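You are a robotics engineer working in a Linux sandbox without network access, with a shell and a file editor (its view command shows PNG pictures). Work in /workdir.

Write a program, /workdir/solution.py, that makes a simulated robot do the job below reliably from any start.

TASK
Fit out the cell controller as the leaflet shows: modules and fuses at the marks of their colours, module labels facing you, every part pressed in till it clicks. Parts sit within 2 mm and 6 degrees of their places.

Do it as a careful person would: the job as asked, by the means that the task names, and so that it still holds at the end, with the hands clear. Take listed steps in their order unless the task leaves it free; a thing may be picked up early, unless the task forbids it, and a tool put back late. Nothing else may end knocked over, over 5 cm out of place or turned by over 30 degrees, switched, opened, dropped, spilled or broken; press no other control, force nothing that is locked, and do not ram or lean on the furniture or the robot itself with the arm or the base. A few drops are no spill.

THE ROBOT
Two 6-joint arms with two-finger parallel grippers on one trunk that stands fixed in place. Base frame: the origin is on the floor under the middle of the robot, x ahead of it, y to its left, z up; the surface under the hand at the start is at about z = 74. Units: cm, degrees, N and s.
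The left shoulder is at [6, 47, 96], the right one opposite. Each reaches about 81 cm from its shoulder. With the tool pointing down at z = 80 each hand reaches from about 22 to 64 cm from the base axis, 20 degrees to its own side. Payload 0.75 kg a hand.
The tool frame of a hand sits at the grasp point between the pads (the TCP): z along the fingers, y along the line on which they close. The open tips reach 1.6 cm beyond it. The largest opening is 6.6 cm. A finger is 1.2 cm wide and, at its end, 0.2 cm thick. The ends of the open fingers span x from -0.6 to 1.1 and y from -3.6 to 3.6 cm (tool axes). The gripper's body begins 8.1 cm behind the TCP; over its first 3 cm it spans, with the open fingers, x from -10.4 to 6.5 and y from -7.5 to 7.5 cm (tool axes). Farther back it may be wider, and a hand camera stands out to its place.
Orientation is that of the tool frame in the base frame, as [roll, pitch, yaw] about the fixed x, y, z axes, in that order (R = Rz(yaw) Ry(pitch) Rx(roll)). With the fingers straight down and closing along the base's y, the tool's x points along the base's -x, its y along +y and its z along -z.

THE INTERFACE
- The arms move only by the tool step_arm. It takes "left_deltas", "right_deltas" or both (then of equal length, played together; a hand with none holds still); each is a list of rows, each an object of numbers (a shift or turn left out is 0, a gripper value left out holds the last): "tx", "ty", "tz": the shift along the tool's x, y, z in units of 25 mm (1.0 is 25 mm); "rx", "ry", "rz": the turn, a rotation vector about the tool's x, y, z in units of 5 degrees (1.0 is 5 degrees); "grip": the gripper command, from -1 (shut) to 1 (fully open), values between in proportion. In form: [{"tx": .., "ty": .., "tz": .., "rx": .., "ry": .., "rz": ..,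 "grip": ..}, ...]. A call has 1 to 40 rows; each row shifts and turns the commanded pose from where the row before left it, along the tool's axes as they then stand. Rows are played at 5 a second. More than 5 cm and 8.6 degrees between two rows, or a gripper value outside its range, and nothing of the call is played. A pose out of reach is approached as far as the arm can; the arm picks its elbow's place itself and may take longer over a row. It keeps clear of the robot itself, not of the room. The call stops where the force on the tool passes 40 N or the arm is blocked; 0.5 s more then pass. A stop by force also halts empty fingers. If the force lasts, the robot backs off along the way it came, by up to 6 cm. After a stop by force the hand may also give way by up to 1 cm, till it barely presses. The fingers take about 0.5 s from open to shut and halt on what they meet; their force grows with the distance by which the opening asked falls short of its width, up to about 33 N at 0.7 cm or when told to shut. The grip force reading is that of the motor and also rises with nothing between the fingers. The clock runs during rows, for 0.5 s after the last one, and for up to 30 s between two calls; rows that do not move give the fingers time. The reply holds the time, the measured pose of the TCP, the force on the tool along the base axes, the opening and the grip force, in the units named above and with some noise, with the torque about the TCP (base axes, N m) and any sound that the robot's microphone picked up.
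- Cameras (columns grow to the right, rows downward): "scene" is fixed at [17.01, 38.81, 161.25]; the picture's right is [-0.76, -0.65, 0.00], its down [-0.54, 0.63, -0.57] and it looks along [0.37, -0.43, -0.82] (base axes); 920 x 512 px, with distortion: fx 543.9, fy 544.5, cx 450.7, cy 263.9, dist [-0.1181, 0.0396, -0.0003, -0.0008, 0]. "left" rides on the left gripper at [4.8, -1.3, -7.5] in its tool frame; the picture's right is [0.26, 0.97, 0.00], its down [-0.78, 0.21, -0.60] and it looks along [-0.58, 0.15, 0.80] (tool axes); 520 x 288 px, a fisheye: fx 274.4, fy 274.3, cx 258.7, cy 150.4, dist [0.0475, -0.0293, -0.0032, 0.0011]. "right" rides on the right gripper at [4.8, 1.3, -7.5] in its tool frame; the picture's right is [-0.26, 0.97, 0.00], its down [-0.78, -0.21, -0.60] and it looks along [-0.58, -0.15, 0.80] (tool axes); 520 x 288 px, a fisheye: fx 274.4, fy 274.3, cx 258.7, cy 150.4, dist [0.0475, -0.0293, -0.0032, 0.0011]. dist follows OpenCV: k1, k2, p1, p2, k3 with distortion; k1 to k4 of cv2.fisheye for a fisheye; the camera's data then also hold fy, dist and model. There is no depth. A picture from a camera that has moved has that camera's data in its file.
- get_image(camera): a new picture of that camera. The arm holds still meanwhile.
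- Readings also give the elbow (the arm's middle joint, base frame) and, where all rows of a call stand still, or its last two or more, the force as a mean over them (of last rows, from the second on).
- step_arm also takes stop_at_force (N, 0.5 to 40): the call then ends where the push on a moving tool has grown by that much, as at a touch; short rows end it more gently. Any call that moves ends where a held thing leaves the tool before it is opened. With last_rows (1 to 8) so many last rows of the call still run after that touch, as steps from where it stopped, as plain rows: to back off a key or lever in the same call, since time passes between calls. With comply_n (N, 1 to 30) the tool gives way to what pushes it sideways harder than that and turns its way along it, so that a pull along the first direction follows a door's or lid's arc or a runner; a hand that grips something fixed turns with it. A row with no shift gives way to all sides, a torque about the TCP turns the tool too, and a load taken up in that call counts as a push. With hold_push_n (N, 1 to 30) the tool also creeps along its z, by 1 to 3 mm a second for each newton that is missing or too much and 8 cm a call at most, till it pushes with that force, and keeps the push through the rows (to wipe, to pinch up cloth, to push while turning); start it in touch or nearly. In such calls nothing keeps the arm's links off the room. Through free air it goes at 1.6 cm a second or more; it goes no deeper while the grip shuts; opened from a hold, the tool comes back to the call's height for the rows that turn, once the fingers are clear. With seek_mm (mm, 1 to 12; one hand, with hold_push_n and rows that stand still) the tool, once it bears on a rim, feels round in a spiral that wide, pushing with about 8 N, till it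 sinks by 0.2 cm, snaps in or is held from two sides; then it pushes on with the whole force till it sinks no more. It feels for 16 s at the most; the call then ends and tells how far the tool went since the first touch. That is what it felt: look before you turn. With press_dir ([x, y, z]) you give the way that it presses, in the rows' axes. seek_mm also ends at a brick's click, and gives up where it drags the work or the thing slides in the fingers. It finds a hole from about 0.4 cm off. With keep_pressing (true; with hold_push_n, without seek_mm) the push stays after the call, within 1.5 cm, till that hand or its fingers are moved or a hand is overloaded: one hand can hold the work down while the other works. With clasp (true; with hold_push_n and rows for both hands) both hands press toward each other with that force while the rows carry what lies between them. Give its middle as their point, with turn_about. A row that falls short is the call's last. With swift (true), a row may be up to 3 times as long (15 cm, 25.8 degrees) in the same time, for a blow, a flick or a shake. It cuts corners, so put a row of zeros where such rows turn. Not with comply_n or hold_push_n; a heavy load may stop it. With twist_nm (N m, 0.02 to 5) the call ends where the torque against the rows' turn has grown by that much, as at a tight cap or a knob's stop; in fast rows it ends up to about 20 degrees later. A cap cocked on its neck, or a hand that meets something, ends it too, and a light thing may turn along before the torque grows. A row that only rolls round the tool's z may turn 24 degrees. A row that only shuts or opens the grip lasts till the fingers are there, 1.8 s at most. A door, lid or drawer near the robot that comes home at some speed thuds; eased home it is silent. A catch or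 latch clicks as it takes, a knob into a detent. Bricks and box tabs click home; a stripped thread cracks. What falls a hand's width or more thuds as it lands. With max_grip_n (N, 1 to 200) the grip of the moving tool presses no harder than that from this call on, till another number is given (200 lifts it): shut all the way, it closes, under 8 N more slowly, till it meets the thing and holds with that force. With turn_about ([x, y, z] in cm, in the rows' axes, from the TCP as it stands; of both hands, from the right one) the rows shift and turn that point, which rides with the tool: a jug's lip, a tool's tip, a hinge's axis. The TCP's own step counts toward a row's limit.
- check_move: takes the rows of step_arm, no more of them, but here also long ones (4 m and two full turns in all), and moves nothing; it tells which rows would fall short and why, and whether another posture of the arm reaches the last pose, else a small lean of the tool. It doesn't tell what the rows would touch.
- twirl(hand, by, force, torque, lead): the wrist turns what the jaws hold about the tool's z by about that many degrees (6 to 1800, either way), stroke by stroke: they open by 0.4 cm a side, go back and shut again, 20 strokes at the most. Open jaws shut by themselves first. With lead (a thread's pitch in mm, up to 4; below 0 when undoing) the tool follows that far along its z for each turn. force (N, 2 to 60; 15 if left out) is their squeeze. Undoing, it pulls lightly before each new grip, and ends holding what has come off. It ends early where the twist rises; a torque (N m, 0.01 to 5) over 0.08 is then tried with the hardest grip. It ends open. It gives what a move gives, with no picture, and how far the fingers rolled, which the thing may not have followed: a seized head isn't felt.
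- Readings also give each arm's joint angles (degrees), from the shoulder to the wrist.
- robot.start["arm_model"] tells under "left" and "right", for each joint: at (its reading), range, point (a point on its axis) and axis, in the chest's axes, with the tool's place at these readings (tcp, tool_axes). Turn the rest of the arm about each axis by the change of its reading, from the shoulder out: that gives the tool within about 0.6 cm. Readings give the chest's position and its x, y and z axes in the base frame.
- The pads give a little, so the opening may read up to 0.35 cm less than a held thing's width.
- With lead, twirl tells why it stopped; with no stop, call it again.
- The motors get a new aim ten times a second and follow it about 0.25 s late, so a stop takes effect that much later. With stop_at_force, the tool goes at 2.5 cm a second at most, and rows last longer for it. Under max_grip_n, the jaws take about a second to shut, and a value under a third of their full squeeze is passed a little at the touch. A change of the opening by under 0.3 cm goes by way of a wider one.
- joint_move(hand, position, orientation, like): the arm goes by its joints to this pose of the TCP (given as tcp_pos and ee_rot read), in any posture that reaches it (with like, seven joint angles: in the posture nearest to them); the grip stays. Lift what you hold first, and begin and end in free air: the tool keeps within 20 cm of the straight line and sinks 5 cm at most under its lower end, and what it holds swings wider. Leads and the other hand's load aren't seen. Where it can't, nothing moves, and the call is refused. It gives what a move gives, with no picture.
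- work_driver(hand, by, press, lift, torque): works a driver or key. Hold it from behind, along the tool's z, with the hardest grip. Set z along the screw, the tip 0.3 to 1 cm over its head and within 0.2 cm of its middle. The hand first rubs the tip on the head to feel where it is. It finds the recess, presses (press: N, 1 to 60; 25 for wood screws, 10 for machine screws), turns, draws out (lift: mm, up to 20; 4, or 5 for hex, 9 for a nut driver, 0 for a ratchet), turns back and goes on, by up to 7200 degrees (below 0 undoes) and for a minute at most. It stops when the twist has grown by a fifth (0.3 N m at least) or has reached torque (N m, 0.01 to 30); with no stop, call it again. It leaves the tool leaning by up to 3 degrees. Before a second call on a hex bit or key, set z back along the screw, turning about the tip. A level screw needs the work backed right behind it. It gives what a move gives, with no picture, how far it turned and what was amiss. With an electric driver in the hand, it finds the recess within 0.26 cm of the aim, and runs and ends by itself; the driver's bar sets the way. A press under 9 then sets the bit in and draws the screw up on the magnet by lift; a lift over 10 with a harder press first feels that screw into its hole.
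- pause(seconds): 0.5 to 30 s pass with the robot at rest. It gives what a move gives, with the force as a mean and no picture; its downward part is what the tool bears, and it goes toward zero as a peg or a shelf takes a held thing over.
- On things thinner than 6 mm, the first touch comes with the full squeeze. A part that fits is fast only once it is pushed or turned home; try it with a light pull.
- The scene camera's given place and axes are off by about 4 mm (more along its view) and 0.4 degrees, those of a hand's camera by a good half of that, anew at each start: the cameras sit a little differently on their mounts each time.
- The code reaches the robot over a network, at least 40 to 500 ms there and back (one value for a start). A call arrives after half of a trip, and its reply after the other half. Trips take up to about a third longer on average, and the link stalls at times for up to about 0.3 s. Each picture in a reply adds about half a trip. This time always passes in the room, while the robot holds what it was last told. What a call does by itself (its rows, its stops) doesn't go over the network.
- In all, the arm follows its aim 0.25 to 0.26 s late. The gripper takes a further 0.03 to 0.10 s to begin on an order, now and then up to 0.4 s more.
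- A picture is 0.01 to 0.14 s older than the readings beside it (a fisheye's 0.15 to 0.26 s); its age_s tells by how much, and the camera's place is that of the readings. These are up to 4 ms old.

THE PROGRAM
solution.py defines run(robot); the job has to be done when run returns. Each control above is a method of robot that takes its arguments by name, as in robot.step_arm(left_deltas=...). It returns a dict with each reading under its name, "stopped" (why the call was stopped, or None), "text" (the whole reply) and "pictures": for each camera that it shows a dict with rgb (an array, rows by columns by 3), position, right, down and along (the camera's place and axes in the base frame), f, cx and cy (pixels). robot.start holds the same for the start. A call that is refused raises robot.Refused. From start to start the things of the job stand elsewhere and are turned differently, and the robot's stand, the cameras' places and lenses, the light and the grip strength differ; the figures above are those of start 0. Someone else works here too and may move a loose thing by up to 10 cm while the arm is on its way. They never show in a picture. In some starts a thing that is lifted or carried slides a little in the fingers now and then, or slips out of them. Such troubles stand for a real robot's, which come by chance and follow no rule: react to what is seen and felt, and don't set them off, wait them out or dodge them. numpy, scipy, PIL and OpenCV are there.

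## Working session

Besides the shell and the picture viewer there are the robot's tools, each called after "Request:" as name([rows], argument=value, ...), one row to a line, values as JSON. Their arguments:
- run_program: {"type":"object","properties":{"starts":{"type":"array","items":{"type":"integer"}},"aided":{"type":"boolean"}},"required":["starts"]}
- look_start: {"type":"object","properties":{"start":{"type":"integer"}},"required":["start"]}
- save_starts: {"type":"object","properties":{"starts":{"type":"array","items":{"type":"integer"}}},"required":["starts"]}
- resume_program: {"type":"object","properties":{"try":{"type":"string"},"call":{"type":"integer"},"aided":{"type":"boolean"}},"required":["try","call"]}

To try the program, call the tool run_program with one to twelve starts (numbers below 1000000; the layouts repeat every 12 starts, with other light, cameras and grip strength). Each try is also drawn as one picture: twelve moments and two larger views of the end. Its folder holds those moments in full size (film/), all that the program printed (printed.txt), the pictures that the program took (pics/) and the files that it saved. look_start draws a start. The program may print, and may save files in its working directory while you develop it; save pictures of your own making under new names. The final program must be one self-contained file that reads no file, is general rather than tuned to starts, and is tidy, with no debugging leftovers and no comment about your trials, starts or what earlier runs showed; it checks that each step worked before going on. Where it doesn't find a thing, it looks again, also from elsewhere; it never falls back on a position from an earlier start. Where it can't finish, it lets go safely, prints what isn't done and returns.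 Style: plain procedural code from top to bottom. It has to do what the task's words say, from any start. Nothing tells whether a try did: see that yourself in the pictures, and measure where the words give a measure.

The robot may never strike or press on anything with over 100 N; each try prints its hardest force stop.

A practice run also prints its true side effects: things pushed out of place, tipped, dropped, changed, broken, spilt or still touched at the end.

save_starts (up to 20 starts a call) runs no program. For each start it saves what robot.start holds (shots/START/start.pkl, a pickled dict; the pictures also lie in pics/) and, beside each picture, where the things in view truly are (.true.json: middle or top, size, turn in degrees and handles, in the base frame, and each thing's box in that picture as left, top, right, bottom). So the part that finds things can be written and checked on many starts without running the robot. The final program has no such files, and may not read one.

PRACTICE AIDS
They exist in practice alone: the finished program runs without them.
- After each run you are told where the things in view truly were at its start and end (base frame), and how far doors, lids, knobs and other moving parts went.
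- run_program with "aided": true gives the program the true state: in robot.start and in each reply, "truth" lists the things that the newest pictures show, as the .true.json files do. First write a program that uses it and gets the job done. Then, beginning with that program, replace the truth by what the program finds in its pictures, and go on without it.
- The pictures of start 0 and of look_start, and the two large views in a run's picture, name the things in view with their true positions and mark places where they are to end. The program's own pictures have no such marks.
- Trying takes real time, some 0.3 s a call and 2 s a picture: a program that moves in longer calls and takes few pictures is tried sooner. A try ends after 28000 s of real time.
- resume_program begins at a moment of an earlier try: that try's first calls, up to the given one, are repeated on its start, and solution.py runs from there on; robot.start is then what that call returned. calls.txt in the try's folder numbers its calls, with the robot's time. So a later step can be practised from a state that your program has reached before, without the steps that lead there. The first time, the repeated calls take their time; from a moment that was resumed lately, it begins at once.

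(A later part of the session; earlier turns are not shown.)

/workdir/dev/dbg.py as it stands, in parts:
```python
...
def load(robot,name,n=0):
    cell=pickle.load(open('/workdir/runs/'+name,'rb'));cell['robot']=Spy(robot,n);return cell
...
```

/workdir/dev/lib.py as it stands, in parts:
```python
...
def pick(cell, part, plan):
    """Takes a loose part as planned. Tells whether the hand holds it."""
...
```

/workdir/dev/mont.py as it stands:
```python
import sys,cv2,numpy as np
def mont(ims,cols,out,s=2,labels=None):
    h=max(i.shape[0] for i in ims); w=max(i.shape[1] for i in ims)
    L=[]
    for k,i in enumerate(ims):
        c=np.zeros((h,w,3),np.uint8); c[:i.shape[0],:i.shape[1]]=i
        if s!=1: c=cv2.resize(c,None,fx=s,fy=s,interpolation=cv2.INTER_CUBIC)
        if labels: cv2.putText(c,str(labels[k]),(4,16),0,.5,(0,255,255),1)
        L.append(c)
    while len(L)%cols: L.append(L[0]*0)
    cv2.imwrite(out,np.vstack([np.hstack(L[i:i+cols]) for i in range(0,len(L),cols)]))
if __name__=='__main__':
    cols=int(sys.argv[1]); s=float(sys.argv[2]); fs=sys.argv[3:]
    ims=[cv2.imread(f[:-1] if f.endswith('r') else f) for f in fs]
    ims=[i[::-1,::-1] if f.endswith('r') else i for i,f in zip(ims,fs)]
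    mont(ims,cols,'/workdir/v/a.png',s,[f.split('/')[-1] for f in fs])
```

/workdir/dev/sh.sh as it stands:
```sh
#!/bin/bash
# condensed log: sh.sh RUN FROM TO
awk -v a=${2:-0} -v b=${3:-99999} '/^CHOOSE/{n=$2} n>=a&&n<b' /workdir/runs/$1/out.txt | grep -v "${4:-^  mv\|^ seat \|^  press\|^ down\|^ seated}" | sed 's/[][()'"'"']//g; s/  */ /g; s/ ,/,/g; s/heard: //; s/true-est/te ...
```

Request:
run_program(starts=[12,13,14,15,16,17,18,19,20,21,22,23], aided=true)

```text
start 12: the program ran to its end; ended at 1370 s after 674 calls; force stops 0; side effects: none; picture: runs/023_start12/film.png
truly, at the start (base frame, cm): power module middle [43.0, 12.4, 77.0], turned -120.0 degrees; terminal plug middle [41.1, -21.5, 75.3], turned -103.0 degrees; network module middle [42.2, 18.7, 77.0], turned -74.0 degrees; input module middle [42.5, 25.5, 77.0], turned -64.0 degrees; terminal plug middle [42.3, -26.0, 75.3], turned -67.0 degrees; drive module middle [52.2, 10.9, 77.0], turned -57.0 degrees; terminal plug middle [46.6, -31.1, 75.3], turned -103.0 degrees; safety module middle [57.9, 18.6, 77.0], turned -106.0 degrees; terminal plug middle [40.4, -36.9, 75.3], turned -53.0 degrees; fibre transceiver middle [66.2, 22.0, 77.0], turned -89.0 degrees; fibre transceiver middle [66.3, 18.0, 77.0], turned -89.0 degrees; relay middle [44.9, -12.9, 76.0], turned -91.0 degrees; relay middle [56.3, -25.5, 76.0], turned -62.0 degrees; relay middle [59.4, -35.6, 76.0], turned -95.0 degrees; plug-in fuse middle [68.8, -22.5, 75.3], turned -101.0 degrees; plug-in fuse middle [53.8, -36.5, 75.3], turned -104.0 degrees
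truly, at the end (base frame, cm): power module middle [58.9, 3.2, 78.4], turned -90.0 degrees; network module middle [58.9, -1.4, 78.4], turned -90.0 degrees; input module middle [58.9, -6.0, 78.4], turned -90.0 degrees; terminal plug middle [59.3, 3.2, 81.9], turned -90.0 degrees; drive module middle [58.9, -10.6, 78.4], turned -90.0 degrees; terminal plug middle [59.3, -10.6, 81.9], turned -90.0 degrees; safety module middle [58.9, -15.2, 78.4], turned -90.0 degrees; terminal plug middle [59.3, -15.2, 81.9], turned -89.0 degrees; fibre transceiver middle [60.6, -1.4, 80.9], turned -90.0 degrees; fibre transceiver middle [58.0, -1.4, 80.9], turned -90.0 degrees; relay middle [51.1, -1.4, 77.6], turned -91.0 degrees; relay middle [51.1, -6.0, 77.5], turned -90.0 degrees; relay middle [51.1, 3.2, 77.6], turned -90.0 degrees; plug-in fuse middle [51.1, -11.2, 76.8], turned -90.0 degrees; plug-in fuse middle [51.1, -15.4, 76.9], turned -90.0 degrees; nest block middle [49.0, 47.0, 74.6], turned -96.0 degrees

start 13: the program ran to its end; ended at 1485 s after 694 calls; force stops 0; side effects: none; picture: runs/023_start13/film.png
truly, at the start (base frame, cm): power module middle [37.5, 5.6, 77.0], turned -103.0 degrees; terminal plug middle [44.5, -19.7, 75.3], turned -77.0 degrees; network module middle [43.7, 18.5, 77.0], turned -118.0 degrees; input module middle [50.8, 26.0, 77.0], turned -108.0 degrees; terminal plug middle [59.2, -21.6, 75.3], turned -103.0 degrees; drive module middle [48.7, 10.3, 77.0], turned -74.0 degrees; terminal plug middle [42.2, -33.4, 75.3], turned -84.0 degrees; safety module middle [59.5, 20.5, 77.0], turned -84.0 degrees; terminal plug middle [53.2, -43.2, 75.3], turned -81.0 degrees; fibre transceiver middle [67.5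, 20.2, 77.0], turned -74.0 degrees; fibre transceiver middle [68.6, 16.3, 77.0], turned -74.0 degrees; relay middle [44.7, -14.4, 76.0], turned -58.0 degrees; relay middle [58.9, -28.7, 76.0], turned -95.0 degrees; relay middle [43.8, -29.2, 76.0], turned -101.0 degrees; plug-in fuse middle [64.9, -25.9, 75.3], turned -93.0 degrees; plug-in fuse middle [59.6, -34.0, 75.3], turned -105.0 degrees
truly, at the end (base frame, cm): power module middle [58.9, 3.2, 78.4], turned -89.0 degrees; terminal plug middle [59.3, -10.6, 81.9], turned -90.0 degrees; network module middle [58.9, -1.4, 78.4], turned -89.0 degrees; input module middle [58.9, -6.0, 78.4], turned -91.0 degrees; terminal plug middle [59.3, -15.2, 81.9], turned -90.0 degrees; drive module middle [58.9, -10.6, 78.4], turned -90.0 degrees; terminal plug middle [59.3, -6.0, 81.9], turned -90.0 degrees; safety module middle [58.9, -15.2, 78.4], turned -90.0 degrees; terminal plug middle [59.3, 3.2, 81.9], turned -89.0 degrees; fibre transceiver middle [60.6, -1.4, 80.9], turned -89.0 degrees; fibre transceiver middle [58.0, -1.4, 80.9], turned -89.0 degrees; relay middle [51.1, -6.0, 77.6], turned -90.0 degrees; relay middle [51.1, -1.4, 77.6], turned -90.0 degrees; relay middle [51.1, 3.2, 77.6], turned -89.0 degrees; plug-in fuse middle [51.2, -11.2, 76.9], turned -91.0 degrees; plug-in fuse middle [51.2, -15.4, 76.9], turned -90.0 degrees

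start 14: the program ran to its end; ended at 1280 s after 597 calls; force stops 0; side effects: none; picture: runs/023_start14/film.png
truly, at the start (base frame, cm): power module middle [44.3, 2.0, 77.0], turned -78.0 degrees; terminal plug middle [55.8, -24.3, 75.3], turned -87.0 degrees; network module middle [50.1, 19.7, 77.0], turned -85.0 degrees; input module middle [52.4, 25.6, 77.0], turned -103.0 degrees; terminal plug middle [40.4, -29.9, 75.3], turned -92.0 degrees; drive module middle [49.6, 10.0, 77.0], turned -113.0 degrees; terminal plug middle [54.9, -39.3, 75.3], turned -75.0 degrees; safety module middle [60.8, 12.5, 77.0], turned -83.0 degrees; terminal plug middle [40.7, -37.0, 75.3], turned -61.0 degrees; fibre transceiver middle [69.7, 21.1, 77.0], turned -86.0 degrees; fibre transceiver middle [70.0, 17.1, 77.0], turned -86.0 degrees; relay middle [45.3, -10.5, 76.0], turned -112.0 degrees; relay middle [44.9, -19.6, 76.0], turned -110.0 degrees; relay middle [61.0, -39.6, 76.0], turned -69.0 degrees; plug-in fuse middle [49.5, -27.8, 75.3], turned -105.0 degrees; plug-in fuse middle [63.4, -23.0, 75.3], turned -99.0 degrees
truly, at the end (base frame, cm): power module middle [58.9, 3.2, 78.4], turned -90.0 degrees; terminal plug middle [59.3, -10.6, 81.9], turned -90.0 degrees; network module middle [58.9, -1.4, 78.4], turned -90.0 degrees; input module middle [58.9, -6.0, 78.4], turned -90.0 degrees; terminal plug middle [59.3, -6.0, 81.9], turned -90.0 degrees; drive module middle [58.9, -10.6, 78.4], turned -90.0 degrees; terminal plug middle [59.3, 3.2, 81.9], turned -90.0 degrees; safety module middle [58.9, -15.2, 78.4], turned -90.0 degrees; terminal plug middle [59.3, -15.2, 81.9], turned -90.0 degrees; fibre transceiver middle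 [60.6, -1.4, 80.9], turned -90.0 degrees; fibre transceiver middle [58.0, -1.4, 80.9], turned -90.0 degrees; relay middle [51.1, 3.2, 77.6], turned -90.0 degrees; relay middle [51.1, -1.4, 77.6], turned -90.0 degrees; relay middle [51.1, -6.0, 77.6], turned -90.0 degrees; plug-in fuse middle [51.1, -11.2, 76.8], turned -89.0 degrees; plug-in fuse middle [51.1, -15.4, 76.8], turned -90.0 degrees

start 15: the program ran to its end; ended at 1496 s after 677 calls; force stops 0; side effects: none; picture: runs/023_start15/film.png
truly, at the start (base frame, cm): power module middle [43.0, 8.5, 77.0], turned -122.0 degrees; terminal plug middle [40.5, -22.1, 75.3], turned -52.0 degrees; network module middle [43.0, 18.5, 77.0], turned -107.0 degrees; input module middle [60.5, 28.1, 77.0], turned -88.0 degrees; terminal plug middle [40.0, -15.5, 75.3], turned -126.0 degrees; drive module middle [53.4, 10.4, 77.0], turned -126.0 degrees; terminal plug middle [39.2, -31.5, 75.3], turned -76.0 degrees; safety module middle [64.5, 10.9, 77.0], turned -81.0 degrees; terminal plug middle [52.4, -38.2, 75.3], turned -72.0 degrees; fibre transceiver middle [72.2, 22.0, 77.0], turned -98.0 degrees; fibre transceiver middle [71.6, 18.0, 77.0], turned -98.0 degrees; relay middle [65.5, -12.7, 76.0], turned -84.0 degrees; relay middle [54.4, -27.4, 76.0], turned -76.0 degrees; relay middle [56.6, -33.0, 76.0], turned -83.0 degrees; plug-in fuse middle [59.7, -22.1, 75.3], turned -71.0 degrees; plug-in fuse middle [52.4, -21.7, 75.3], turned -91.0 degrees
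truly, at the end (base frame, cm): power module middle [58.9, 3.2, 78.4], turned -90.0 degrees; terminal plug middle [59.3, -15.2, 81.9], turned -90.0 degrees; network module middle [58.9, -1.4, 78.4], turned -91.0 degrees; input module middle [58.9, -6.0, 78.4], turned -90.0 degrees; terminal plug middle [59.3, -6.0, 81.9], turned -90.0 degrees; drive module middle [58.9, -10.6, 78.4], turned -90.0 degrees; terminal plug middle [59.3, -10.6, 81.9], turned -90.0 degrees; safety module middle [58.9, -15.2, 78.4], turned -90.0 degrees; terminal plug middle [59.3, 3.2, 81.9], turned -90.0 degrees; fibre transceiver middle [60.6, -1.4, 80.9], turned -90.0 degrees; fibre transceiver middle [58.0, -1.4, 80.9], turned -90.0 degrees; relay middle [51.1, 3.2, 77.6], turned -90.0 degrees; relay middle [51.1, -6.0, 77.6], turned -90.0 degrees; relay middle [51.1, -1.4, 77.6], turned -90.0 degrees; plug-in fuse middle [51.1, -11.2, 76.8], turned -90.0 degrees; plug-in fuse middle [51.1, -15.4, 76.8], turned -90.0 degrees

start 16: the program ran to its end; ended at 1331 s after 631 calls; force stops 0; side effects: none; picture: runs/023_start16/film.png
truly, at the start (base frame, cm): power module middle [42.1, 14.3, 77.0], turned -82.0 degrees; terminal plug middle [42.6, -21.2, 75.3], turned -81.0 degrees; network module middle [49.1, 23.7, 77.0], turned -74.0 degrees; input module middle [38.9, 24.3, 77.0], turned -60.0 degrees; terminal plug middle [46.9, -26.8, 75.3], turned -73.0 degrees; drive module middle [50.7, 14.0, 77.0], turned -79.0 degrees; terminal plug middle [45.3, -32.5, 75.3], turned -110.0 degrees; safety module middle [63.1, 14.4, 77.0], turned -90.0 degrees; terminal plug middle [44.4, -40.2, 75.3], turned -117.0 degrees; fibre transceiver middle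 [65.9, 23.6, 77.0], turned -90.0 degrees; fibre transceiver middle [65.9, 19.6, 77.0], turned -90.0 degrees; relay middle [54.6, -22.2, 76.0], turned -57.0 degrees; relay middle [57.3, -28.9, 76.0], turned -87.0 degrees; relay middle [54.5, -37.3, 76.0], turned -114.0 degrees; plug-in fuse middle [63.5, -21.7, 75.3], turned -117.0 degrees; plug-in fuse middle [52.0, -28.7, 75.3], turned -113.0 degrees
truly, at the end (base frame, cm): power module middle [58.9, 3.2, 78.4], turned -89.0 degrees; terminal plug middle [59.3, -10.6, 81.9], turned -90.0 degrees; network module middle [58.9, -1.4, 78.4], turned -90.0 degrees; input module middle [58.9, -6.0, 78.4], turned -90.0 degrees; terminal plug middle [59.3, -15.2, 81.9], turned -89.0 degrees; drive module middle [58.9, -10.6, 78.4], turned -90.0 degrees; terminal plug middle [59.3, 3.2, 81.9], turned -89.0 degrees; safety module middle [58.9, -15.2, 78.4], turned -89.0 degrees; terminal plug middle [59.3, -6.0, 81.9], turned -90.0 degrees; fibre transceiver middle [60.6, -1.4, 80.9], turned -90.0 degrees; fibre transceiver middle [58.0, -1.4, 80.9], turned -90.0 degrees; relay middle [51.1, -6.0, 77.6], turned -90.0 degrees; relay middle [51.1, -1.4, 77.6], turned -90.0 degrees; relay middle [51.1, 3.2, 77.6], turned -90.0 degrees; plug-in fuse middle [51.1, -11.2, 76.9], turned -90.0 degrees; plug-in fuse middle [51.1, -15.4, 76.8], turned -90.0 degrees

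start 17: the program ran to its end; ended at 1555 s after 705 calls; force stops 0; side effects: none; picture: runs/023_start17/film.png
truly, at the start (base frame, cm): power module middle [48.3, 12.5, 77.0], turned -106.0 degrees; terminal plug middle [49.3, -24.0, 75.3], turned -96.0 degrees; network module middle [39.6, 10.4, 77.0], turned -87.0 degrees; input module middle [48.7, 28.6, 77.0], turned -72.0 degrees; terminal plug middle [35.3, -26.2, 75.3], turned -110.0 degrees; drive module middle [55.9, 11.5, 77.0], turned -91.0 degrees; terminal plug middle [51.3, -29.6, 75.3], turned -58.0 degrees; safety module middle [58.3, 24.1, 77.0], turned -64.0 degrees; terminal plug middle [59.9, -37.0, 75.3], turned -67.0 degrees; fibre transceiver middle [66.6, 18.4, 77.0], turned -64.0 degrees; fibre transceiver middle [68.3, 14.8, 77.0], turned -64.0 degrees; relay middle [54.8, -22.8, 76.0], turned -122.0 degrees; relay middle [43.9, -18.3, 76.0], turned -99.0 degrees; relay middle [54.5, -38.5, 76.0], turned -103.0 degrees; plug-in fuse middle [57.3, -29.4, 75.3], turned -82.0 degrees; plug-in fuse middle [64.4, -29.1, 75.3], turned -79.0 degrees
truly, at the end (base frame, cm): power module middle [58.9, 3.2, 78.4], turned -90.0 degrees; terminal plug middle [59.3, -6.0, 81.9], turned -90.0 degrees; network module middle [39.6, 10.4, 77.0], turned -87.0 degrees; input module middle [58.9, -6.0, 78.4], turned -90.0 degrees; terminal plug middle [59.3, -10.6, 81.9], turned -90.0 degrees; drive module middle [58.9, -10.6, 78.4], turned -90.0 degrees; terminal plug middle [59.3, -15.2, 81.9], turned -90.0 degrees; safety module middle [58.9, -15.2, 78.4], turned -90.0 degrees; terminal plug middle [59.3, 3.2, 81.9], turned -91.0 degrees; fibre transceiver middle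 [66.6, 18.4, 77.0], turned -64.0 degrees; fibre transceiver middle [68.3, 14.8, 77.0], turned -64.0 degrees; relay middle [51.1, -1.4, 77.6], turned -90.0 degrees; relay middle [51.1, 3.2, 77.5], turned -91.0 degrees; relay middle [51.1, -6.0, 77.6], turned -90.0 degrees; plug-in fuse middle [51.1, -11.2, 76.9], turned -90.0 degrees; plug-in fuse middle [51.1, -15.4, 76.8], turned -90.0 degrees
not fitted: network module
not fitted: rear transceiver
not fitted: front transceiver

start 18: the program ran to its end; ended at 1949 s after 756 calls; force stops 0; side effects: none; picture: runs/023_start18/film.png
truly, at the start (base frame, cm): power module middle [36.6, 6.2, 77.0], turned -80.0 degrees; terminal plug middle [41.3, -14.4, 75.3], turned -85.0 degrees; network module middle [53.8, 22.0, 77.0], turned -112.0 degrees; input module middle [41.2, 18.7, 77.0], turned -54.0 degrees; terminal plug middle [42.6, -27.5, 75.3], turned -97.0 degrees; drive module middle [47.3, 11.7, 77.0], turned -106.0 degrees; terminal plug middle [58.3, -29.0, 75.3], turned -78.0 degrees; safety module middle [58.3, 11.6, 77.0], turned -82.0 degrees; terminal plug middle [57.3, -38.3, 75.3], turned -104.0 degrees; fibre transceiver middle [68.3, 22.9, 77.0], turned -75.0 degrees; fibre transceiver middle [69.4, 19.0, 77.0], turned -75.0 degrees; relay middle [66.4, -17.8, 76.0], turned -73.0 degrees; relay middle [55.3, -21.3, 76.0], turned -66.0 degrees; relay middle [63.1, -38.9, 76.0], turned -72.0 degrees; plug-in fuse middle [61.0, -23.3, 75.3], turned -112.0 degrees; plug-in fuse middle [65.1, -33.5, 75.3], turned -99.0 degrees
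truly, at the end (base frame, cm): power module middle [58.9, 3.2, 78.4], turned -90.0 degrees; terminal plug middle [59.3, -6.0, 81.9], turned -90.0 degrees; network module middle [58.9, -1.4, 78.4], turned -89.0 degrees; input module middle [58.9, -6.0, 78.4], turned -90.0 degrees; terminal plug middle [59.3, -15.2, 81.9], turned -90.0 degrees; drive module middle [58.9, -10.6, 78.4], turned -90.0 degrees; terminal plug middle [59.3, -10.6, 81.9], turned -90.0 degrees; safety module middle [58.9, -15.2, 78.4], turned -90.0 degrees; terminal plug middle [59.3, 3.2, 81.9], turned -90.0 degrees; fibre transceiver middle [60.6, -1.4, 80.9], turned -89.0 degrees; fibre transceiver middle [58.0, -1.4, 80.9], turned -89.0 degrees; relay middle [51.0, 3.2, 77.6], turned -90.0 degrees; relay middle [51.1, -6.0, 77.6], turned -91.0 degrees; relay middle [51.1, -1.4, 77.6], turned -90.0 degrees; plug-in fuse middle [51.1, -11.2, 76.8], turned -90.0 degrees; plug-in fuse middle [51.1, -15.4, 76.9], turned -90.0 degrees

start 19: the program ran to its end; ended at 1415 s after 655 calls; force stops 0; side effects: none; picture: runs/023_start19/film.png
truly, at the start (base frame, cm): power module middle [43.2, 1.5, 77.0], turned -77.0 degrees; terminal plug middle [48.8, -21.3, 75.3], turned -84.0 degrees; network module middle [52.1, 21.0, 77.0], turned -111.0 degrees; input module middle [37.4, 15.4, 77.0], turned -76.0 degrees; terminal plug middle [49.1, -25.9, 75.3], turned -99.0 degrees; drive module middle [53.8, 13.7, 77.0], turned -109.0 degrees; terminal plug middle [42.6, -33.9, 75.3], turned -58.0 degrees; safety module middle [59.9, 24.0, 77.0], turned -110.0 degrees; terminal plug middle [45.5, -43.3, 75.3], turned -103.0 degrees; fibre transceiver middle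 [66.1, 17.3, 77.0], turned -86.0 degrees; fibre transceiver middle [66.5, 13.4, 77.0], turned -86.0 degrees; relay middle [43.6, -25.3, 76.0], turned -111.0 degrees; relay middle [55.9, -21.3, 76.0], turned -107.0 degrees; relay middle [58.9, -29.2, 76.0], turned -74.0 degrees; plug-in fuse middle [52.9, -30.6, 75.3], turned -70.0 degrees; plug-in fuse middle [71.2, -33.0, 75.3], turned -101.0 degrees
truly, at the end (base frame, cm): power module middle [58.9, 3.2, 78.4], turned -89.0 degrees; terminal plug middle [59.3, -10.6, 81.9], turned -90.0 degrees; network module middle [58.9, -1.4, 78.4], turned -90.0 degrees; input module middle [58.9, -6.0, 78.4], turned -90.0 degrees; terminal plug middle [59.3, -6.0, 81.9], turned -90.0 degrees; drive module middle [58.9, -10.6, 78.4], turned -90.0 degrees; terminal plug middle [59.3, -15.2, 81.9], turned -90.0 degrees; safety module middle [58.9, -15.2, 78.4], turned -90.0 degrees; terminal plug middle [59.3, 3.2, 81.9], turned -90.0 degrees; fibre transceiver middle [60.6, -1.4, 80.9], turned -90.0 degrees; fibre transceiver middle [58.0, -1.4, 80.9], turned -89.0 degrees; relay middle [51.1, 3.2, 77.6], turned -90.0 degrees; relay middle [51.1, -1.4, 77.6], turned -89.0 degrees; relay middle [51.1, -6.0, 77.5], turned -90.0 degrees; plug-in fuse middle [51.1, -11.2, 76.8], turned -90.0 degrees; plug-in fuse middle [51.1, -15.4, 76.8], turned -90.0 degrees

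start 20: the program ran to its end; ended at 1695 s after 703 calls; force stops 0; side effects: none; picture: runs/023_start20/film.png
truly, at the start (base frame, cm): power module middle [40.6, 13.7, 77.0], turned -103.0 degrees; terminal plug middle [40.2, -12.7, 75.3], turned -92.0 degrees; network module middle [48.9, 18.0, 77.0], turned -99.0 degrees; input module middle [46.1, 26.8, 77.0], turned -72.0 degrees; terminal plug middle [39.7, -21.9, 75.3], turned -115.0 degrees; drive module middle [50.7, 12.0, 77.0], turned -81.0 degrees; terminal plug middle [40.4, -34.2, 75.3], turned -62.0 degrees; safety module middle [59.4, 21.7, 77.0], turned -91.0 degrees; terminal plug middle [51.1, -43.8, 75.3], turned -66.0 degrees; fibre transceiver middle [66.2, 20.2, 77.0], turned -88.0 degrees; fibre transceiver middle [66.3, 16.2, 77.0], turned -88.0 degrees; relay middle [55.8, -22.9, 76.0], turned -109.0 degrees; relay middle [62.6, -21.3, 76.0], turned -61.0 degrees; relay middle [68.5, -30.6, 76.0], turned -92.0 degrees; plug-in fuse middle [61.0, -26.4, 75.3], turned -119.0 degrees; plug-in fuse middle [54.2, -33.9, 75.3], turned -72.0 degrees
truly, at the end (base frame, cm): power module middle [58.9, 3.2, 78.4], turned -90.0 degrees; terminal plug middle [59.3, -6.0, 81.9], turned -90.0 degrees; network module middle [58.9, -1.4, 78.4], turned -90.0 degrees; input module middle [58.9, -6.0, 78.4], turned -90.0 degrees; terminal plug middle [59.3, 3.2, 81.9], turned -90.0 degrees; drive module middle [26.4, 6.1, 76.8], turned -151.0 degrees; terminal plug middle [40.4, -34.2, 75.3], turned -62.0 degrees; safety module middle [58.9, -15.2, 78.4], turned -90.0 degrees; terminal plug middle [59.3, -15.2, 81.9], turned -90.0 degrees; fibre transceiver middle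 [60.6, -1.4, 80.9], turned -90.0 degrees; fibre transceiver middle [58.0, -1.4, 80.9], turned -90.0 degrees; relay middle [51.1, -1.4, 77.6], turned -90.0 degrees; relay middle [51.1, -6.0, 77.5], turned -90.0 degrees; relay middle [51.1, 3.2, 77.6], turned -91.0 degrees; plug-in fuse middle [51.1, -11.2, 76.8], turned -90.0 degrees; plug-in fuse middle [51.1, -15.4, 76.9], turned -90.0 degrees
drive module: the right arm was stopped: stopped in row 10 (right hand): the held thing left the tool; the commanded pose is now the measured one
not fitted: drive module
not fitted: plug of the drive module

start 21: the program ran to its end; ended at 1324 s after 650 calls; force stops 0; side effects: none; picture: runs/023_start21/film.png
truly, at the start (base frame, cm): power module middle [38.2, 6.4, 77.0], turned -98.0 degrees; terminal plug middle [48.9, -25.5, 75.3], turned -94.0 degrees; network module middle [41.4, 21.1, 77.0], turned -58.0 degrees; input module middle [39.7, 12.8, 77.0], turned -91.0 degrees; terminal plug middle [38.1, -21.1, 75.3], turned -111.0 degrees; drive module middle [54.0, 11.5, 77.0], turned -121.0 degrees; terminal plug middle [39.8, -32.9, 75.3], turned -112.0 degrees; safety module middle [57.8, 23.2, 77.0], turned -91.0 degrees; terminal plug middle [43.7, -40.9, 75.3], turned -60.0 degrees; fibre transceiver middle [65.8, 23.6, 77.0], turned -88.0 degrees; fibre transceiver middle [66.0, 19.6, 77.0], turned -88.0 degrees; relay middle [43.9, -23.2, 76.0], turned -103.0 degrees; relay middle [54.3, -24.5, 76.0], turned -69.0 degrees; relay middle [54.9, -31.8, 76.0], turned -96.0 degrees; plug-in fuse middle [63.5, -22.6, 75.3], turned -81.0 degrees; plug-in fuse middle [60.2, -31.9, 75.3], turned -107.0 degrees
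truly, at the end (base frame, cm): power module middle [58.9, 3.2, 78.4], turned -90.0 degrees; terminal plug middle [59.3, -10.6, 81.9], turned -90.0 degrees; network module middle [58.9, -1.4, 78.4], turned -90.0 degrees; input module middle [58.9, -6.0, 78.4], turned -90.0 degrees; terminal plug middle [59.3, 3.2, 81.9], turned -90.0 degrees; drive module middle [58.9, -10.6, 78.4], turned -90.0 degrees; terminal plug middle [59.3, -6.0, 81.9], turned -90.0 degrees; safety module middle [58.9, -15.2, 78.4], turned -90.0 degrees; terminal plug middle [59.3, -15.2, 81.9], turned -90.0 degrees; fibre transceiver middle [58.0, -1.4, 80.9], turned -91.0 degrees; fibre transceiver middle [60.6, -1.4, 80.9], turned -90.0 degrees; relay middle [51.1, 3.2, 77.6], turned -89.0 degrees; relay middle [51.1, -6.0, 77.6], turned -91.0 degrees; relay middle [51.1, -1.4, 77.6], turned -90.0 degrees; plug-in fuse middle [51.1, -15.4, 77.0], turned -90.0 degrees; nest block middle [49.0, 38.5, 74.6], turned -92.0 degrees

start 22: the program ran to its end; ended at 1300 s after 609 calls; force stops 0; side effects: none; picture: runs/023_start22/film.png
truly, at the start (base frame, cm): power module middle [39.6, 5.4, 77.0], turned -65.0 degrees; terminal plug middle [55.1, -29.4, 75.3], turned -76.0 degrees; network module middle [47.8, 20.5, 77.0], turned -77.0 degrees; input module middle [40.1, 20.6, 77.0], turned -93.0 degrees; terminal plug middle [41.5, -23.7, 75.3], turned -71.0 degrees; drive module middle [47.4, 10.5, 77.0], turned -79.0 degrees; terminal plug middle [39.3, -32.5, 75.3], turned -91.0 degrees; safety module middle [61.7, 13.6, 77.0], turned -123.0 degrees; terminal plug middle [44.9, -37.0, 75.3], turned -77.0 degrees; fibre transceiver middle [68.8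, 24.5, 77.0], turned -91.0 degrees; fibre transceiver middle [68.7, 20.5, 77.0], turned -91.0 degrees; relay middle [45.0, -17.4, 76.0], turned -124.0 degrees; relay middle [58.8, -23.8, 76.0], turned -102.0 degrees; relay middle [58.8, -35.0, 76.0], turned -110.0 degrees; plug-in fuse middle [66.4, -16.9, 75.3], turned -92.0 degrees; plug-in fuse middle [64.9, -26.8, 75.3], turned -122.0 degrees
truly, at the end (base frame, cm): power module middle [58.9, 3.2, 78.4], turned -90.0 degrees; terminal plug middle [59.3, 3.2, 81.9], turned -90.0 degrees; network module middle [58.9, -1.4, 78.4], turned -90.0 degrees; input module middle [58.9, -6.0, 78.4], turned -90.0 degrees; terminal plug middle [59.3, -15.2, 81.9], turned -90.0 degrees; drive module middle [58.9, -10.6, 78.4], turned -90.0 degrees; terminal plug middle [59.3, -6.0, 81.9], turned -90.0 degrees; safety module middle [58.9, -15.2, 78.4], turned -90.0 degrees; terminal plug middle [59.3, -10.6, 81.9], turned -91.0 degrees; fibre transceiver middle [60.6, -1.4, 80.9], turned -90.0 degrees; fibre transceiver middle [58.0, -1.4, 80.9], turned -90.0 degrees; relay middle [51.1, 3.3, 77.6], turned -90.0 degrees; relay middle [51.1, -1.4, 77.6], turned -90.0 degrees; relay middle [51.1, -6.0, 77.5], turned -90.0 degrees; plug-in fuse middle [66.4, -16.9, 75.3], turned -92.0 degrees; plug-in fuse middle [51.1, -15.4, 76.8], turned -90.0 degrees
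not fitted: red fuse

start 23: the program ran to its end; ended at 1524 s after 667 calls; force stops 0; side effects: none; picture: runs/023_start23/film.png
truly, at the start (base frame, cm): power module middle [41.6, 12.0, 77.0], turned -113.0 degrees; terminal plug middle [48.6, -22.3, 75.3], turned -79.0 degrees; network module middle [49.0, 21.9, 77.0], turned -82.0 degrees; input module middle [58.6, 25.1, 77.0], turned -72.0 degrees; terminal plug middle [57.7, -32.1, 75.3], turned -76.0 degrees; drive module middle [52.8, 12.8, 77.0], turned -115.0 degrees; terminal plug middle [38.3, -23.3, 75.3], turned -70.0 degrees; safety module middle [58.9, 19.1, 77.0], turned -103.0 degrees; terminal plug middle [49.8, -36.3, 75.3], turned -67.0 degrees; fibre transceiver middle [69.9, 23.6, 77.0], turned -116.0 degrees; fibre transceiver middle [68.1, 20.0, 77.0], turned -116.0 degrees; relay middle [65.4, -17.4, 76.0], turned -58.0 degrees; relay middle [57.4, -23.0, 76.0], turned -104.0 degrees; relay middle [56.8, -38.1, 76.0], turned -111.0 degrees; plug-in fuse middle [52.6, -26.4, 75.3], turned -111.0 degrees; plug-in fuse middle [66.2, -22.4, 75.3], turned -102.0 degrees
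truly, at the end (base frame, cm): power module middle [58.9, 3.2, 78.4], turned -90.0 degrees; terminal plug middle [59.3, 3.2, 81.9], turned -90.0 degrees; network module middle [58.9, -1.4, 78.4], turned -90.0 degrees; input module middle [58.9, -6.0, 78.4], turned -90.0 degrees; terminal plug middle [59.3, -15.2, 81.9], turned -90.0 degrees; drive module middle [58.9, -10.6, 78.4], turned -90.0 degrees; terminal plug middle [59.3, -6.0, 81.9], turned -90.0 degrees; safety module middle [58.9, -15.2, 78.4], turned -90.0 degrees; terminal plug middle [59.3, -10.6, 81.9], turned -90.0 degrees; fibre transceiver middle [60.6, -1.4, 80.9], turned -90.0 degrees; fibre transceiver middle [58.0, -1.4, 80.9], turned -90.0 degrees; relay middle [51.1, 3.2, 77.6], turned -90.0 degrees; relay middle [51.1, -1.4, 77.6], turned -90.0 degrees; relay middle [51.1, -6.0, 77.6], turned -90.0 degrees; plug-in fuse middle [51.1, -11.2, 76.9], turned -90.0 degrees; nest block middle [49.0, 47.0, 74.6], turned -96.0 degrees
input module: the right arm was stopped: stopped in row 1 (right hand): the held thing left the tool; the commanded pose is now the measured one
```

```bash
cd /workdir; cat > dev/sum.sh <<'E'
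#!/bin/bash
for d in /workdir/runs/$1_*; do echo "== $(basename $d) repress $(grep -c REPRESS $d/out.txt) $(grep -h '^END' $d/out.txt)"; grep -h "RECOVER\|SEARCH\|UNSUITED\|RESULT.*False\|pick.*False\|CHOOSE.*None$\|DROP" $d/out.txt | sed 's/[][()'"'"']//g; s/  */ /g; s/ ,/,/g' | cut -c1-${W:-60} | tr '\n' '|'; echo; done
E
chmod +x dev/sum.sh; dev/sum.sh 023
```

```text
== 023_start12 repress 14 END 674 1369.9 [] 0
 pick 461 False 4.71 False| pick 526 False 4.75 False|
== 023_start13 repress 21 END 694 1485.3 [] 0
SEARCH 88 power 6 False 49.96, 26.97, 75.53, -0., 1., -0., 0| pick 91 False 6.62 False|SEARCH 104 power 6 False 37.56, 5.6, 74.03, 0., 0., 1., 0.69|
== 023_start14 repress 12 END 597 1280.0 [] 0

== 023_start15 repress 13 END 677 1496.0 [] 0
 pick 411 False 3.68 False| pick 413 False 4.7 False| UNSUITED|RESULT plug of the drive module False snap 0| pick 538 False 4.77 False| pick 593 False 5.1 False| pick 615 False 5.18 False|
== 023_start16 repress 9 END 631 1331.2 [] 0
 pick 343 False 4.75 False| pick 389 False 4.76 False|SEARCH 500 relay 4 False 54.3, -37.43, 74.08, 0., 0., 1., 0.|
== 023_start17 repress 21 END 705 1554.7 ['network module', 'rear transceiver', 'front transceiver'] 0
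 pick 108 False 5.99 False| pick 111 False 5.91 False| pick 114 False 5.99 False| pick 117 False 5.91 False| pick 120 False 5.99 False| pick 123 False 5.91 False| pick 126 False 5.99 False| pick 129 False 5.91 False| pick 132 False 5.99 False| pick 135 False 5.91 False| pick 138 False 5.99 False| pick 141 False 5.91 False| pick 362 False 4.73 False| UNSUITED|RESULT relay 1 False snap 0|CHOOSE 617 1385.2 14:36 network module 0.8 None|SEARCH 625 network 1 False 39.62, 10.17, 73.7, -0., 0., 1., |CHOOSE 625 1397.5 14:36 network module 0.8 None|SEARCH 633 network 1 False 39.69, 10.25, 73.71, -0., 0., 1.,|CHOOSE 633 1411.3 14:36 network module 0.9 None|SEARCH 641 network 1 False 39.69, 10.33, 73.71, -0., 0., 1.,|CHOOSE 641 1425.3 14:36 network module 0.8 None|SEARCH 649 network 1 False 39.62, 10.12, 73.7, -0., 0., 1., |CHOOSE 649 1439.3 14:36 network module 0.8 None|
== 023_start18 repress 10 END 756 1948.5 [] 0
SEARCH 87 power 1 False 36.08, 6.05, 73.83, 0., -0., 1., 0.8|SEARCH 217 drive 3 False 45.2, 9.67, 75.56, 0., 1., 0., 0.92| pick 219 False 6.58 False|SEARCH 224 drive 1 False 45.23, 9.63, 75.45, 0., 1., 0., 0.7| pick 227 False 6.58 False|SEARCH 232 drive 1 False 45.24, 9.65, 75.46, 0., 1., 0., 0.7| pick 235 False 6.58 False|SEARCH 240 drive 1 False 45.24, 9.65, 75.45, 0., 1., 0., 0.6| pick 243 False 6.58 False|CHOOSE 243 618.4 14:27 drive module 0.1 None|CHOOSE 329 832.0 14:29 front transceiver 0.6 None|SEARCH 378 fibre 2 False 68.67, 18.88, 74.32, 0., 0., 1., 0.|SEARCH 660 drive 58 False 45.23, 9.61, 75.47, 0., 1., 0., 0.| pick 693 False 6.61 False|SEARCH 696 drive 0 False 33.87, 8.52, 73.84, -0., -0., 1., 0| pick 699 False 6.6 False|SEARCH 702 drive 0 False 34.04, 8.27, 73.84, -0., -0., 1., 0| pick 705 False 6.6 False|
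== 023_start19 repress 15 END 655 1415.0 [] 0
 pick 317 False 4.44 False| pick 319 False 4.44 False| pick 478 False 4.72 False|SEARCH 480 plug 0 False 42.22, -34., 74.1, -0., -0., 1., 0.8| pick 631 False 4.37 False|
== 023_start20 repress 8 END 703 1694.6 ['drive module', 'plug of the drive module'] 0
RECOVER 207|SEARCH 213 drive 2 False 28.21, 4.01, 76.46, 1., 0., -0., 0.|CHOOSE 213 493.7 14:25 drive module 0.5 None|SEARCH 219 drive 3 False 28.2, 4.01, 76.45, 1., 0., -0., 0.8|CHOOSE 219 505.9 14:26 drive module 0.5 None|SEARCH 227 drive 4 False 28.24, 4.01, 76.46, 1., 0., -0., 0.|CHOOSE 227 521.9 14:26 drive module 0.5 None|SEARCH 233 drive 3 False 28.23, 4.01, 76.46, 1., 0., -0., 0.|CHOOSE 233 534.0 14:26 drive module 0.5 None|CHOOSE 321 741.7 14:29 front transceiver 1.0 None|SEARCH 352 fibre 1 False 66.54, 17.06, 74.2, -0., 0., 1., 0.|SEARCH 633 drive 13 False 64.04, 9.94, 76.47, 1., 0., 0., 0.| pick 636 False 5.99 False|SEARCH 662 drive 31 False 28.33, 3.95, 76.53, 1., -0., 0., 0|CHOOSE 662 1556.7 14:39 drive module 0.4 None|SEARCH 673 drive 18 False 76.38, 3.77, 76.5, -1., -0., -0., |CHOOSE 673 1594.1 14:39 drive module 0.1 None|SEARCH 702 drive 30 False 28.35, 3.92, 76.5, 1., 0., 0., 0.7|CHOOSE 702 1688.8 14:41 drive module 0.4 None|
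== 023_start21 repress 11 END 650 1323.6 [] 0
 pick 87 False 6.02 False| pick 130 False 5.97 False|SEARCH 136 network 1 False 37.02, 0.98, 77.03, 1., -0., -0.,|CHOOSE 136 270.8 14:23 network module 0.1 None|SEARCH 144 network 1 False 40.1, 0.16, 74.12, -0., -0., 1., | pick 146 False 6.0 False|SEARCH 149 network 0 False 39.89, -0.21, 74.11, -0., 0., 1.,| pick 359 False 4.35 False|
== 023_start22 repress 10 END 609 1299.9 ['red fuse'] 0
SEARCH 194 drive 0 False 47.43, 10.87, 74.04, -0., -0., 1., | pick 434 False 4.7 False| pick 466 False 6.59 False| pick 548 False 5.07 False|CHOOSE 570 1234.0 14:34 red fuse 0.6 None|SEARCH 572 red 0 False 66.7, -16.52, 74.02, 0., 0., 1., 0.94|CHOOSE 572 1238.0 14:34 red fuse 0.3 None|SEARCH 574 red 0 False 66.7, -16.57, 74.02, 0., 0., 1., 0.92|CHOOSE 574 1240.1 14:34 red fuse 0.3 None|SEARCH 576 red 0 False 66.71, -16.53, 74.02, 0., 0., 1., 0.9|CHOOSE 576 1242.1 14:34 red fuse 0.3 None|SEARCH 578 red 0 False 66.8, -16.41, 74.02, 0., 0., 1., 0.94|CHOOSE 578 1244.1 14:34 red fuse 0.3 None|CHOOSE 600 1287.2 14:35 red fuse 0.3 None|SEARCH 602 red 0 False 66.71, -16.45, 74.03, 0., 0., 1., 0.9|CHOOSE 602 1290.2 14:35 red fuse 0.3 None|SEARCH 604 red 0 False 66.68, -16.46, 74.03, -0., 0., 1., 0.|CHOOSE 604 1292.2 14:35 red fuse 0.3 None|SEARCH 606 red 0 False 66.8, -16.41, 74.03, 0., 0., 1., 0.98|CHOOSE 606 1294.2 14:35 red fuse 0.3 None|SEARCH 608 red 0 False 66.7, -16.45, 74.02, 0., 0., 1., 0.98|CHOOSE 608 1296.3 14:35 red fuse 0.3 None|
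== 023_start23 repress 10 END 667 1523.5 [] 0
RECOVER 200|SEARCH 205 input 0 False 35.61, 3.03, 74.01, 0., -0., 1., 0.|
```

```bash
cd /workdir; grep STOCK runs/023_start17/out.txt; W=200 dev/sh.sh 023_start17 100 116 "^zzz"; W=200 dev/sh.sh 023_start17 140 150; W=200 dev/sh.sh 023_start17 648 675; echo; grep STOCK runs/023_start18/out.txt;  W=200 dev/sh.sh 023_start18 80 100; W=200 dev/sh.sh 023_start18 190 245
```

```text
STOCK 82 52 [55.18 -6.42 73.71] [([-0.96,  0.48, -0.35,  1.27, -0.86, -1.51]), ([ 0.28,  0.34,  0.06, -2.22,  1.13, -0.55])] blue 64.0 -29.5 11 q0.98 n35; drive 55.9 11.1 -1 q0.91 n86; fibre 66.6 17.8 27 q0.97 n17; fibre 68.4 14.2 26 q0.79 n18; holder 67.5 16.0 26 q0.95 n64; input 48.9 28.2 17 q0.67 n78; network 39.6 10.1 3 q0.96 n108; plug 35.1 -26.6 -21 q0.74 n47; plug 59.5 -37.8 22 q0.70 n36; plug 50.9 -30.2 33 q0.79 n37; plug 49.0 -24.6 -6 q0.74 n38; power 48.3 12.1 -17 q0.83 n57; red 56.8 -29.9 17 q0.90 n31; relay 54.1 -39.1 -12 q0.98 n52; relay 43.7 -18.9 -8 q0.97 n47; relay 54.4 -23.3 -31 q0.97 n48; safety 58.5 23.6 25 q0.98 n87
CHOOSE 105 227.6 14:22 network module 0.2 right, True, 45, 2.98, 1., 0.3, -1.6, 0., 5., 39.59, 10.06, 73.76, 58.74, -1.86, 75.06, 9.7
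 spot 108 False 39.59 10.06 73.76 2.7 0.4
 pick 108 False 5.99 False
CHOOSE 108 238.4 14:22 network module 0.8 left, False, 0, 2.98, 1., 1., 0., 0., 4.8, 40.17, 10.07, 73.87, 38.24, -0.25, 73.71, 11.4
 spot 111 False 40.17 10.07 73.87 -177.1 0.2
 pick 111 False 5.91 False
CHOOSE 111 250.4 14:22 network module 0.1 right, True, 45, 2.98, 1., 0.3, -1.6, 0., 5., 39.58, 10.07, 73.84, 58.74, -1.86, 75.06, 9.6
 spot 114 False 39.58 10.07 73.84 2.8 0.4
 pick 114 False 5.99 False
CHOOSE 114 261.2 14:22 network module 0.8 left, False, 0, 2.98, 1., 1., 0., 0., 4.8, 40.16, 10.07, 73.84, 38.24, -0.25, 73.71, 11.4
 spot 117 False 40.16 10.07 73.84 -177.1 0.2
 pick 117 False 5.91 False
CHOOSE 141 362.5 14:23 input module 0.1 left, False, 0, 2.98, 1., 1., 0., 0., 4.8, 48.86, 28.24, 73.73, 34.21, -3.21, 73.71, 6.7
 spot 143 True 48.86 28.31 73.74 17.4 0.0
 pick 147 True 2.89 0.07 -0. 4.72
 hold 149 0.8 281 -0.92 -0.69 1.27 -1.09 1.21 0.04 te 2.14 1.98 2.07 tilt 0/2
CHOOSE 649 1439.3 14:36 network module 0.8 None
REPRESS 659 power module 1
REPRESS 668 plug of the power module 1
REPRESS 677 power module 1
REPRESS 686 relay 1 1
REPRESS 695 relay 2 1
 # 703 snap
REPRESS 704 input module snap 0
END 705 1554.7 network module, rear transceiver, front transceiver 0

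STOCK 82 50 [54.81 -6.23 73.82] [([ 0.41,  0.14,  0.11, -1.21,  1.24, -0.71]), ([ 0.84,  0.37, -0.24, -3.11,  2.23,  2.89])] blue 64.5 -34.6 -10 q0.98 n29; fibre 69.6 17.6 13 q0.73 n13; fibre 68.7 19.0 15 q0.75 n11; fibre 67.7 22.8 15 q0.74 n10; holder 68.2 20.9 15 q0.98 n65; input 40.7 18.7 35 q0.72 n84; network 53.3 21.9 -22 q0.98 n74; plug 41.1 -15.1 5 q0.81 n49; plug 56.5 -39.2 -15 q0.73 n23; plug 42.0 -27.8 -9 q0.86 n31; plug 57.7 -28.9 12 q0.80 n34; red 60.5 -23.2 -22 q0.98 n33; relay 62.5 -39.9 17 q0.98 n25; relay 54.8 -21.3 28 q0.98 n33; relay 65.8 -17.8 14 q0.90 n55; safety 57.8 11.5 7 q0.96 n88
CHOOSE 87 215.8 14:22 power module 0.2 right, False, 30, 2.14, 1., 1., 0., 0., 2.6, 65.8, -17.78, 73.81, 33.78, -15.15, 73.82, 6.8
 spot 89 True 65.7 -18.06 73.88 16.3 0.0
 pick 94 True 2.09 -0.04 -0. 2.46
 hold 96 0.96 74 -0.63 0.37 -0.57 0.12 0.74 -0.09 te 6.79 1.85 1.44 tilt 1/1
CHOOSE 217 534.5 14:26 drive module 0.5 right, False, 30, 5.57, 0.51, 0.51, 0., 0., 4.8, 45.2, 9.67, 75.56, 36.71, -34.16, 73.82, 13.6
 spot 219 False 45.2 9.67 75.56 -9.2 0.1
 pick 219 False 6.58 False
 spot 224 True 45.23 9.63 75.45 -9.7 0.0
SEARCH 224 drive 1 False 45.23, 9.63, 75.45, 0., 1., 0., 0.7
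CHOOSE 224 555.4 14:26 drive module 0.5 right, False, 30, 5.57, 0.45, 0.51, 0., 0., 4.8, 45.23, 9.63, 75.45, 36.71, -34.16, 73.82, 13.7
 spot 227 False 45.23 9.63 75.45 -9.7 0.2
 pick 227 False 6.58 False
 spot 232 True 45.24 9.65 75.46 -9.8 0.0
SEARCH 232 drive 1 False 45.24, 9.65, 75.46, 0., 1., 0., 0.7
CHOOSE 232 581.3 14:26 drive module 0.5 right, False, 35, 5.57, 0.45, 0.51, 0., 0., 4.8, 45.24, 9.65, 75.46, 36.71, -34.16, 73.82, 13.6
 spot 235 False 45.24 9.65 75.46 -9.8 0.2
 pick 235 False 6.58 False
 spot 240 True 45.24 9.65 75.45 -9.8 0.0
SEARCH 240 drive 1 False 45.24, 9.65, 75.45, 0., 1., 0., 0.62
CHOOSE 240 607.2 14:27 drive module 0.5 right, False, 35, 5.57, 0.45, 0.51, 0., 0., 4.8, 45.24, 9.65, 75.45, 36.71, -34.16, 73.82, 13.6
 spot 243 False 45.24 9.65 75.45 -9.8 0.2
 pick 243 False 6.58 False
CHOOSE 243 618.4 14:27 drive module 0.1 None
CHOOSE 243 618.4 14:27 safety module 0.1 left, False, 15, 2.98, 1., 1., 0., 0., 4.8, 57.84, 11.51, 73.84, 33.81, -6.15, 73.82, 6.4
 spot 246 True 57.73 11.4 73.85 7.3 0.1
 pick 251 True 2.95 0.05 0. 4.87
 hold 253 0.81 275 1.7 -0.88 1.13 -0.19 -1.56 0.87 te 5.65 2.05 0.25 tilt 1/2
```

```bash
cd /workdir/dev; for s in 17 18; do ls ../runs/023_start$s/v*.pkl | sed 's/.*v//; s/.pkl//' | sort -n | head -40| tr '\n' ' '; echo; done; rm -f ../v/a.png; python3 - <<'E'
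import pickle
from mont import mont
L=[(17,108),(17,111),(17,625),(18,66),(18,68),(18,74),(18,219),(18,224),(18,87)]
mont([pickle.load(open(f'/workdir/runs/023_start{s}/v{n}.pkl','rb'))['rgb'][:,:,::-1] for s,n in L],3,'/workdir/v/a.png',1,L)
E
```

```text
27 29 31 33 35 37 39 41 43 66 68 70 72 74 76 78 80 82 84 108 111 114 117 120 123 126 129 132 135 138 141 143 157 180 196 219 232 254 271 302 
27 29 31 33 35 37 39 41 43 66 68 70 72 74 76 78 80 82 85 87 89 104 123 137 177 190 209 211 213 215 217 219 222 224 227 230 232 235 238 240 
```

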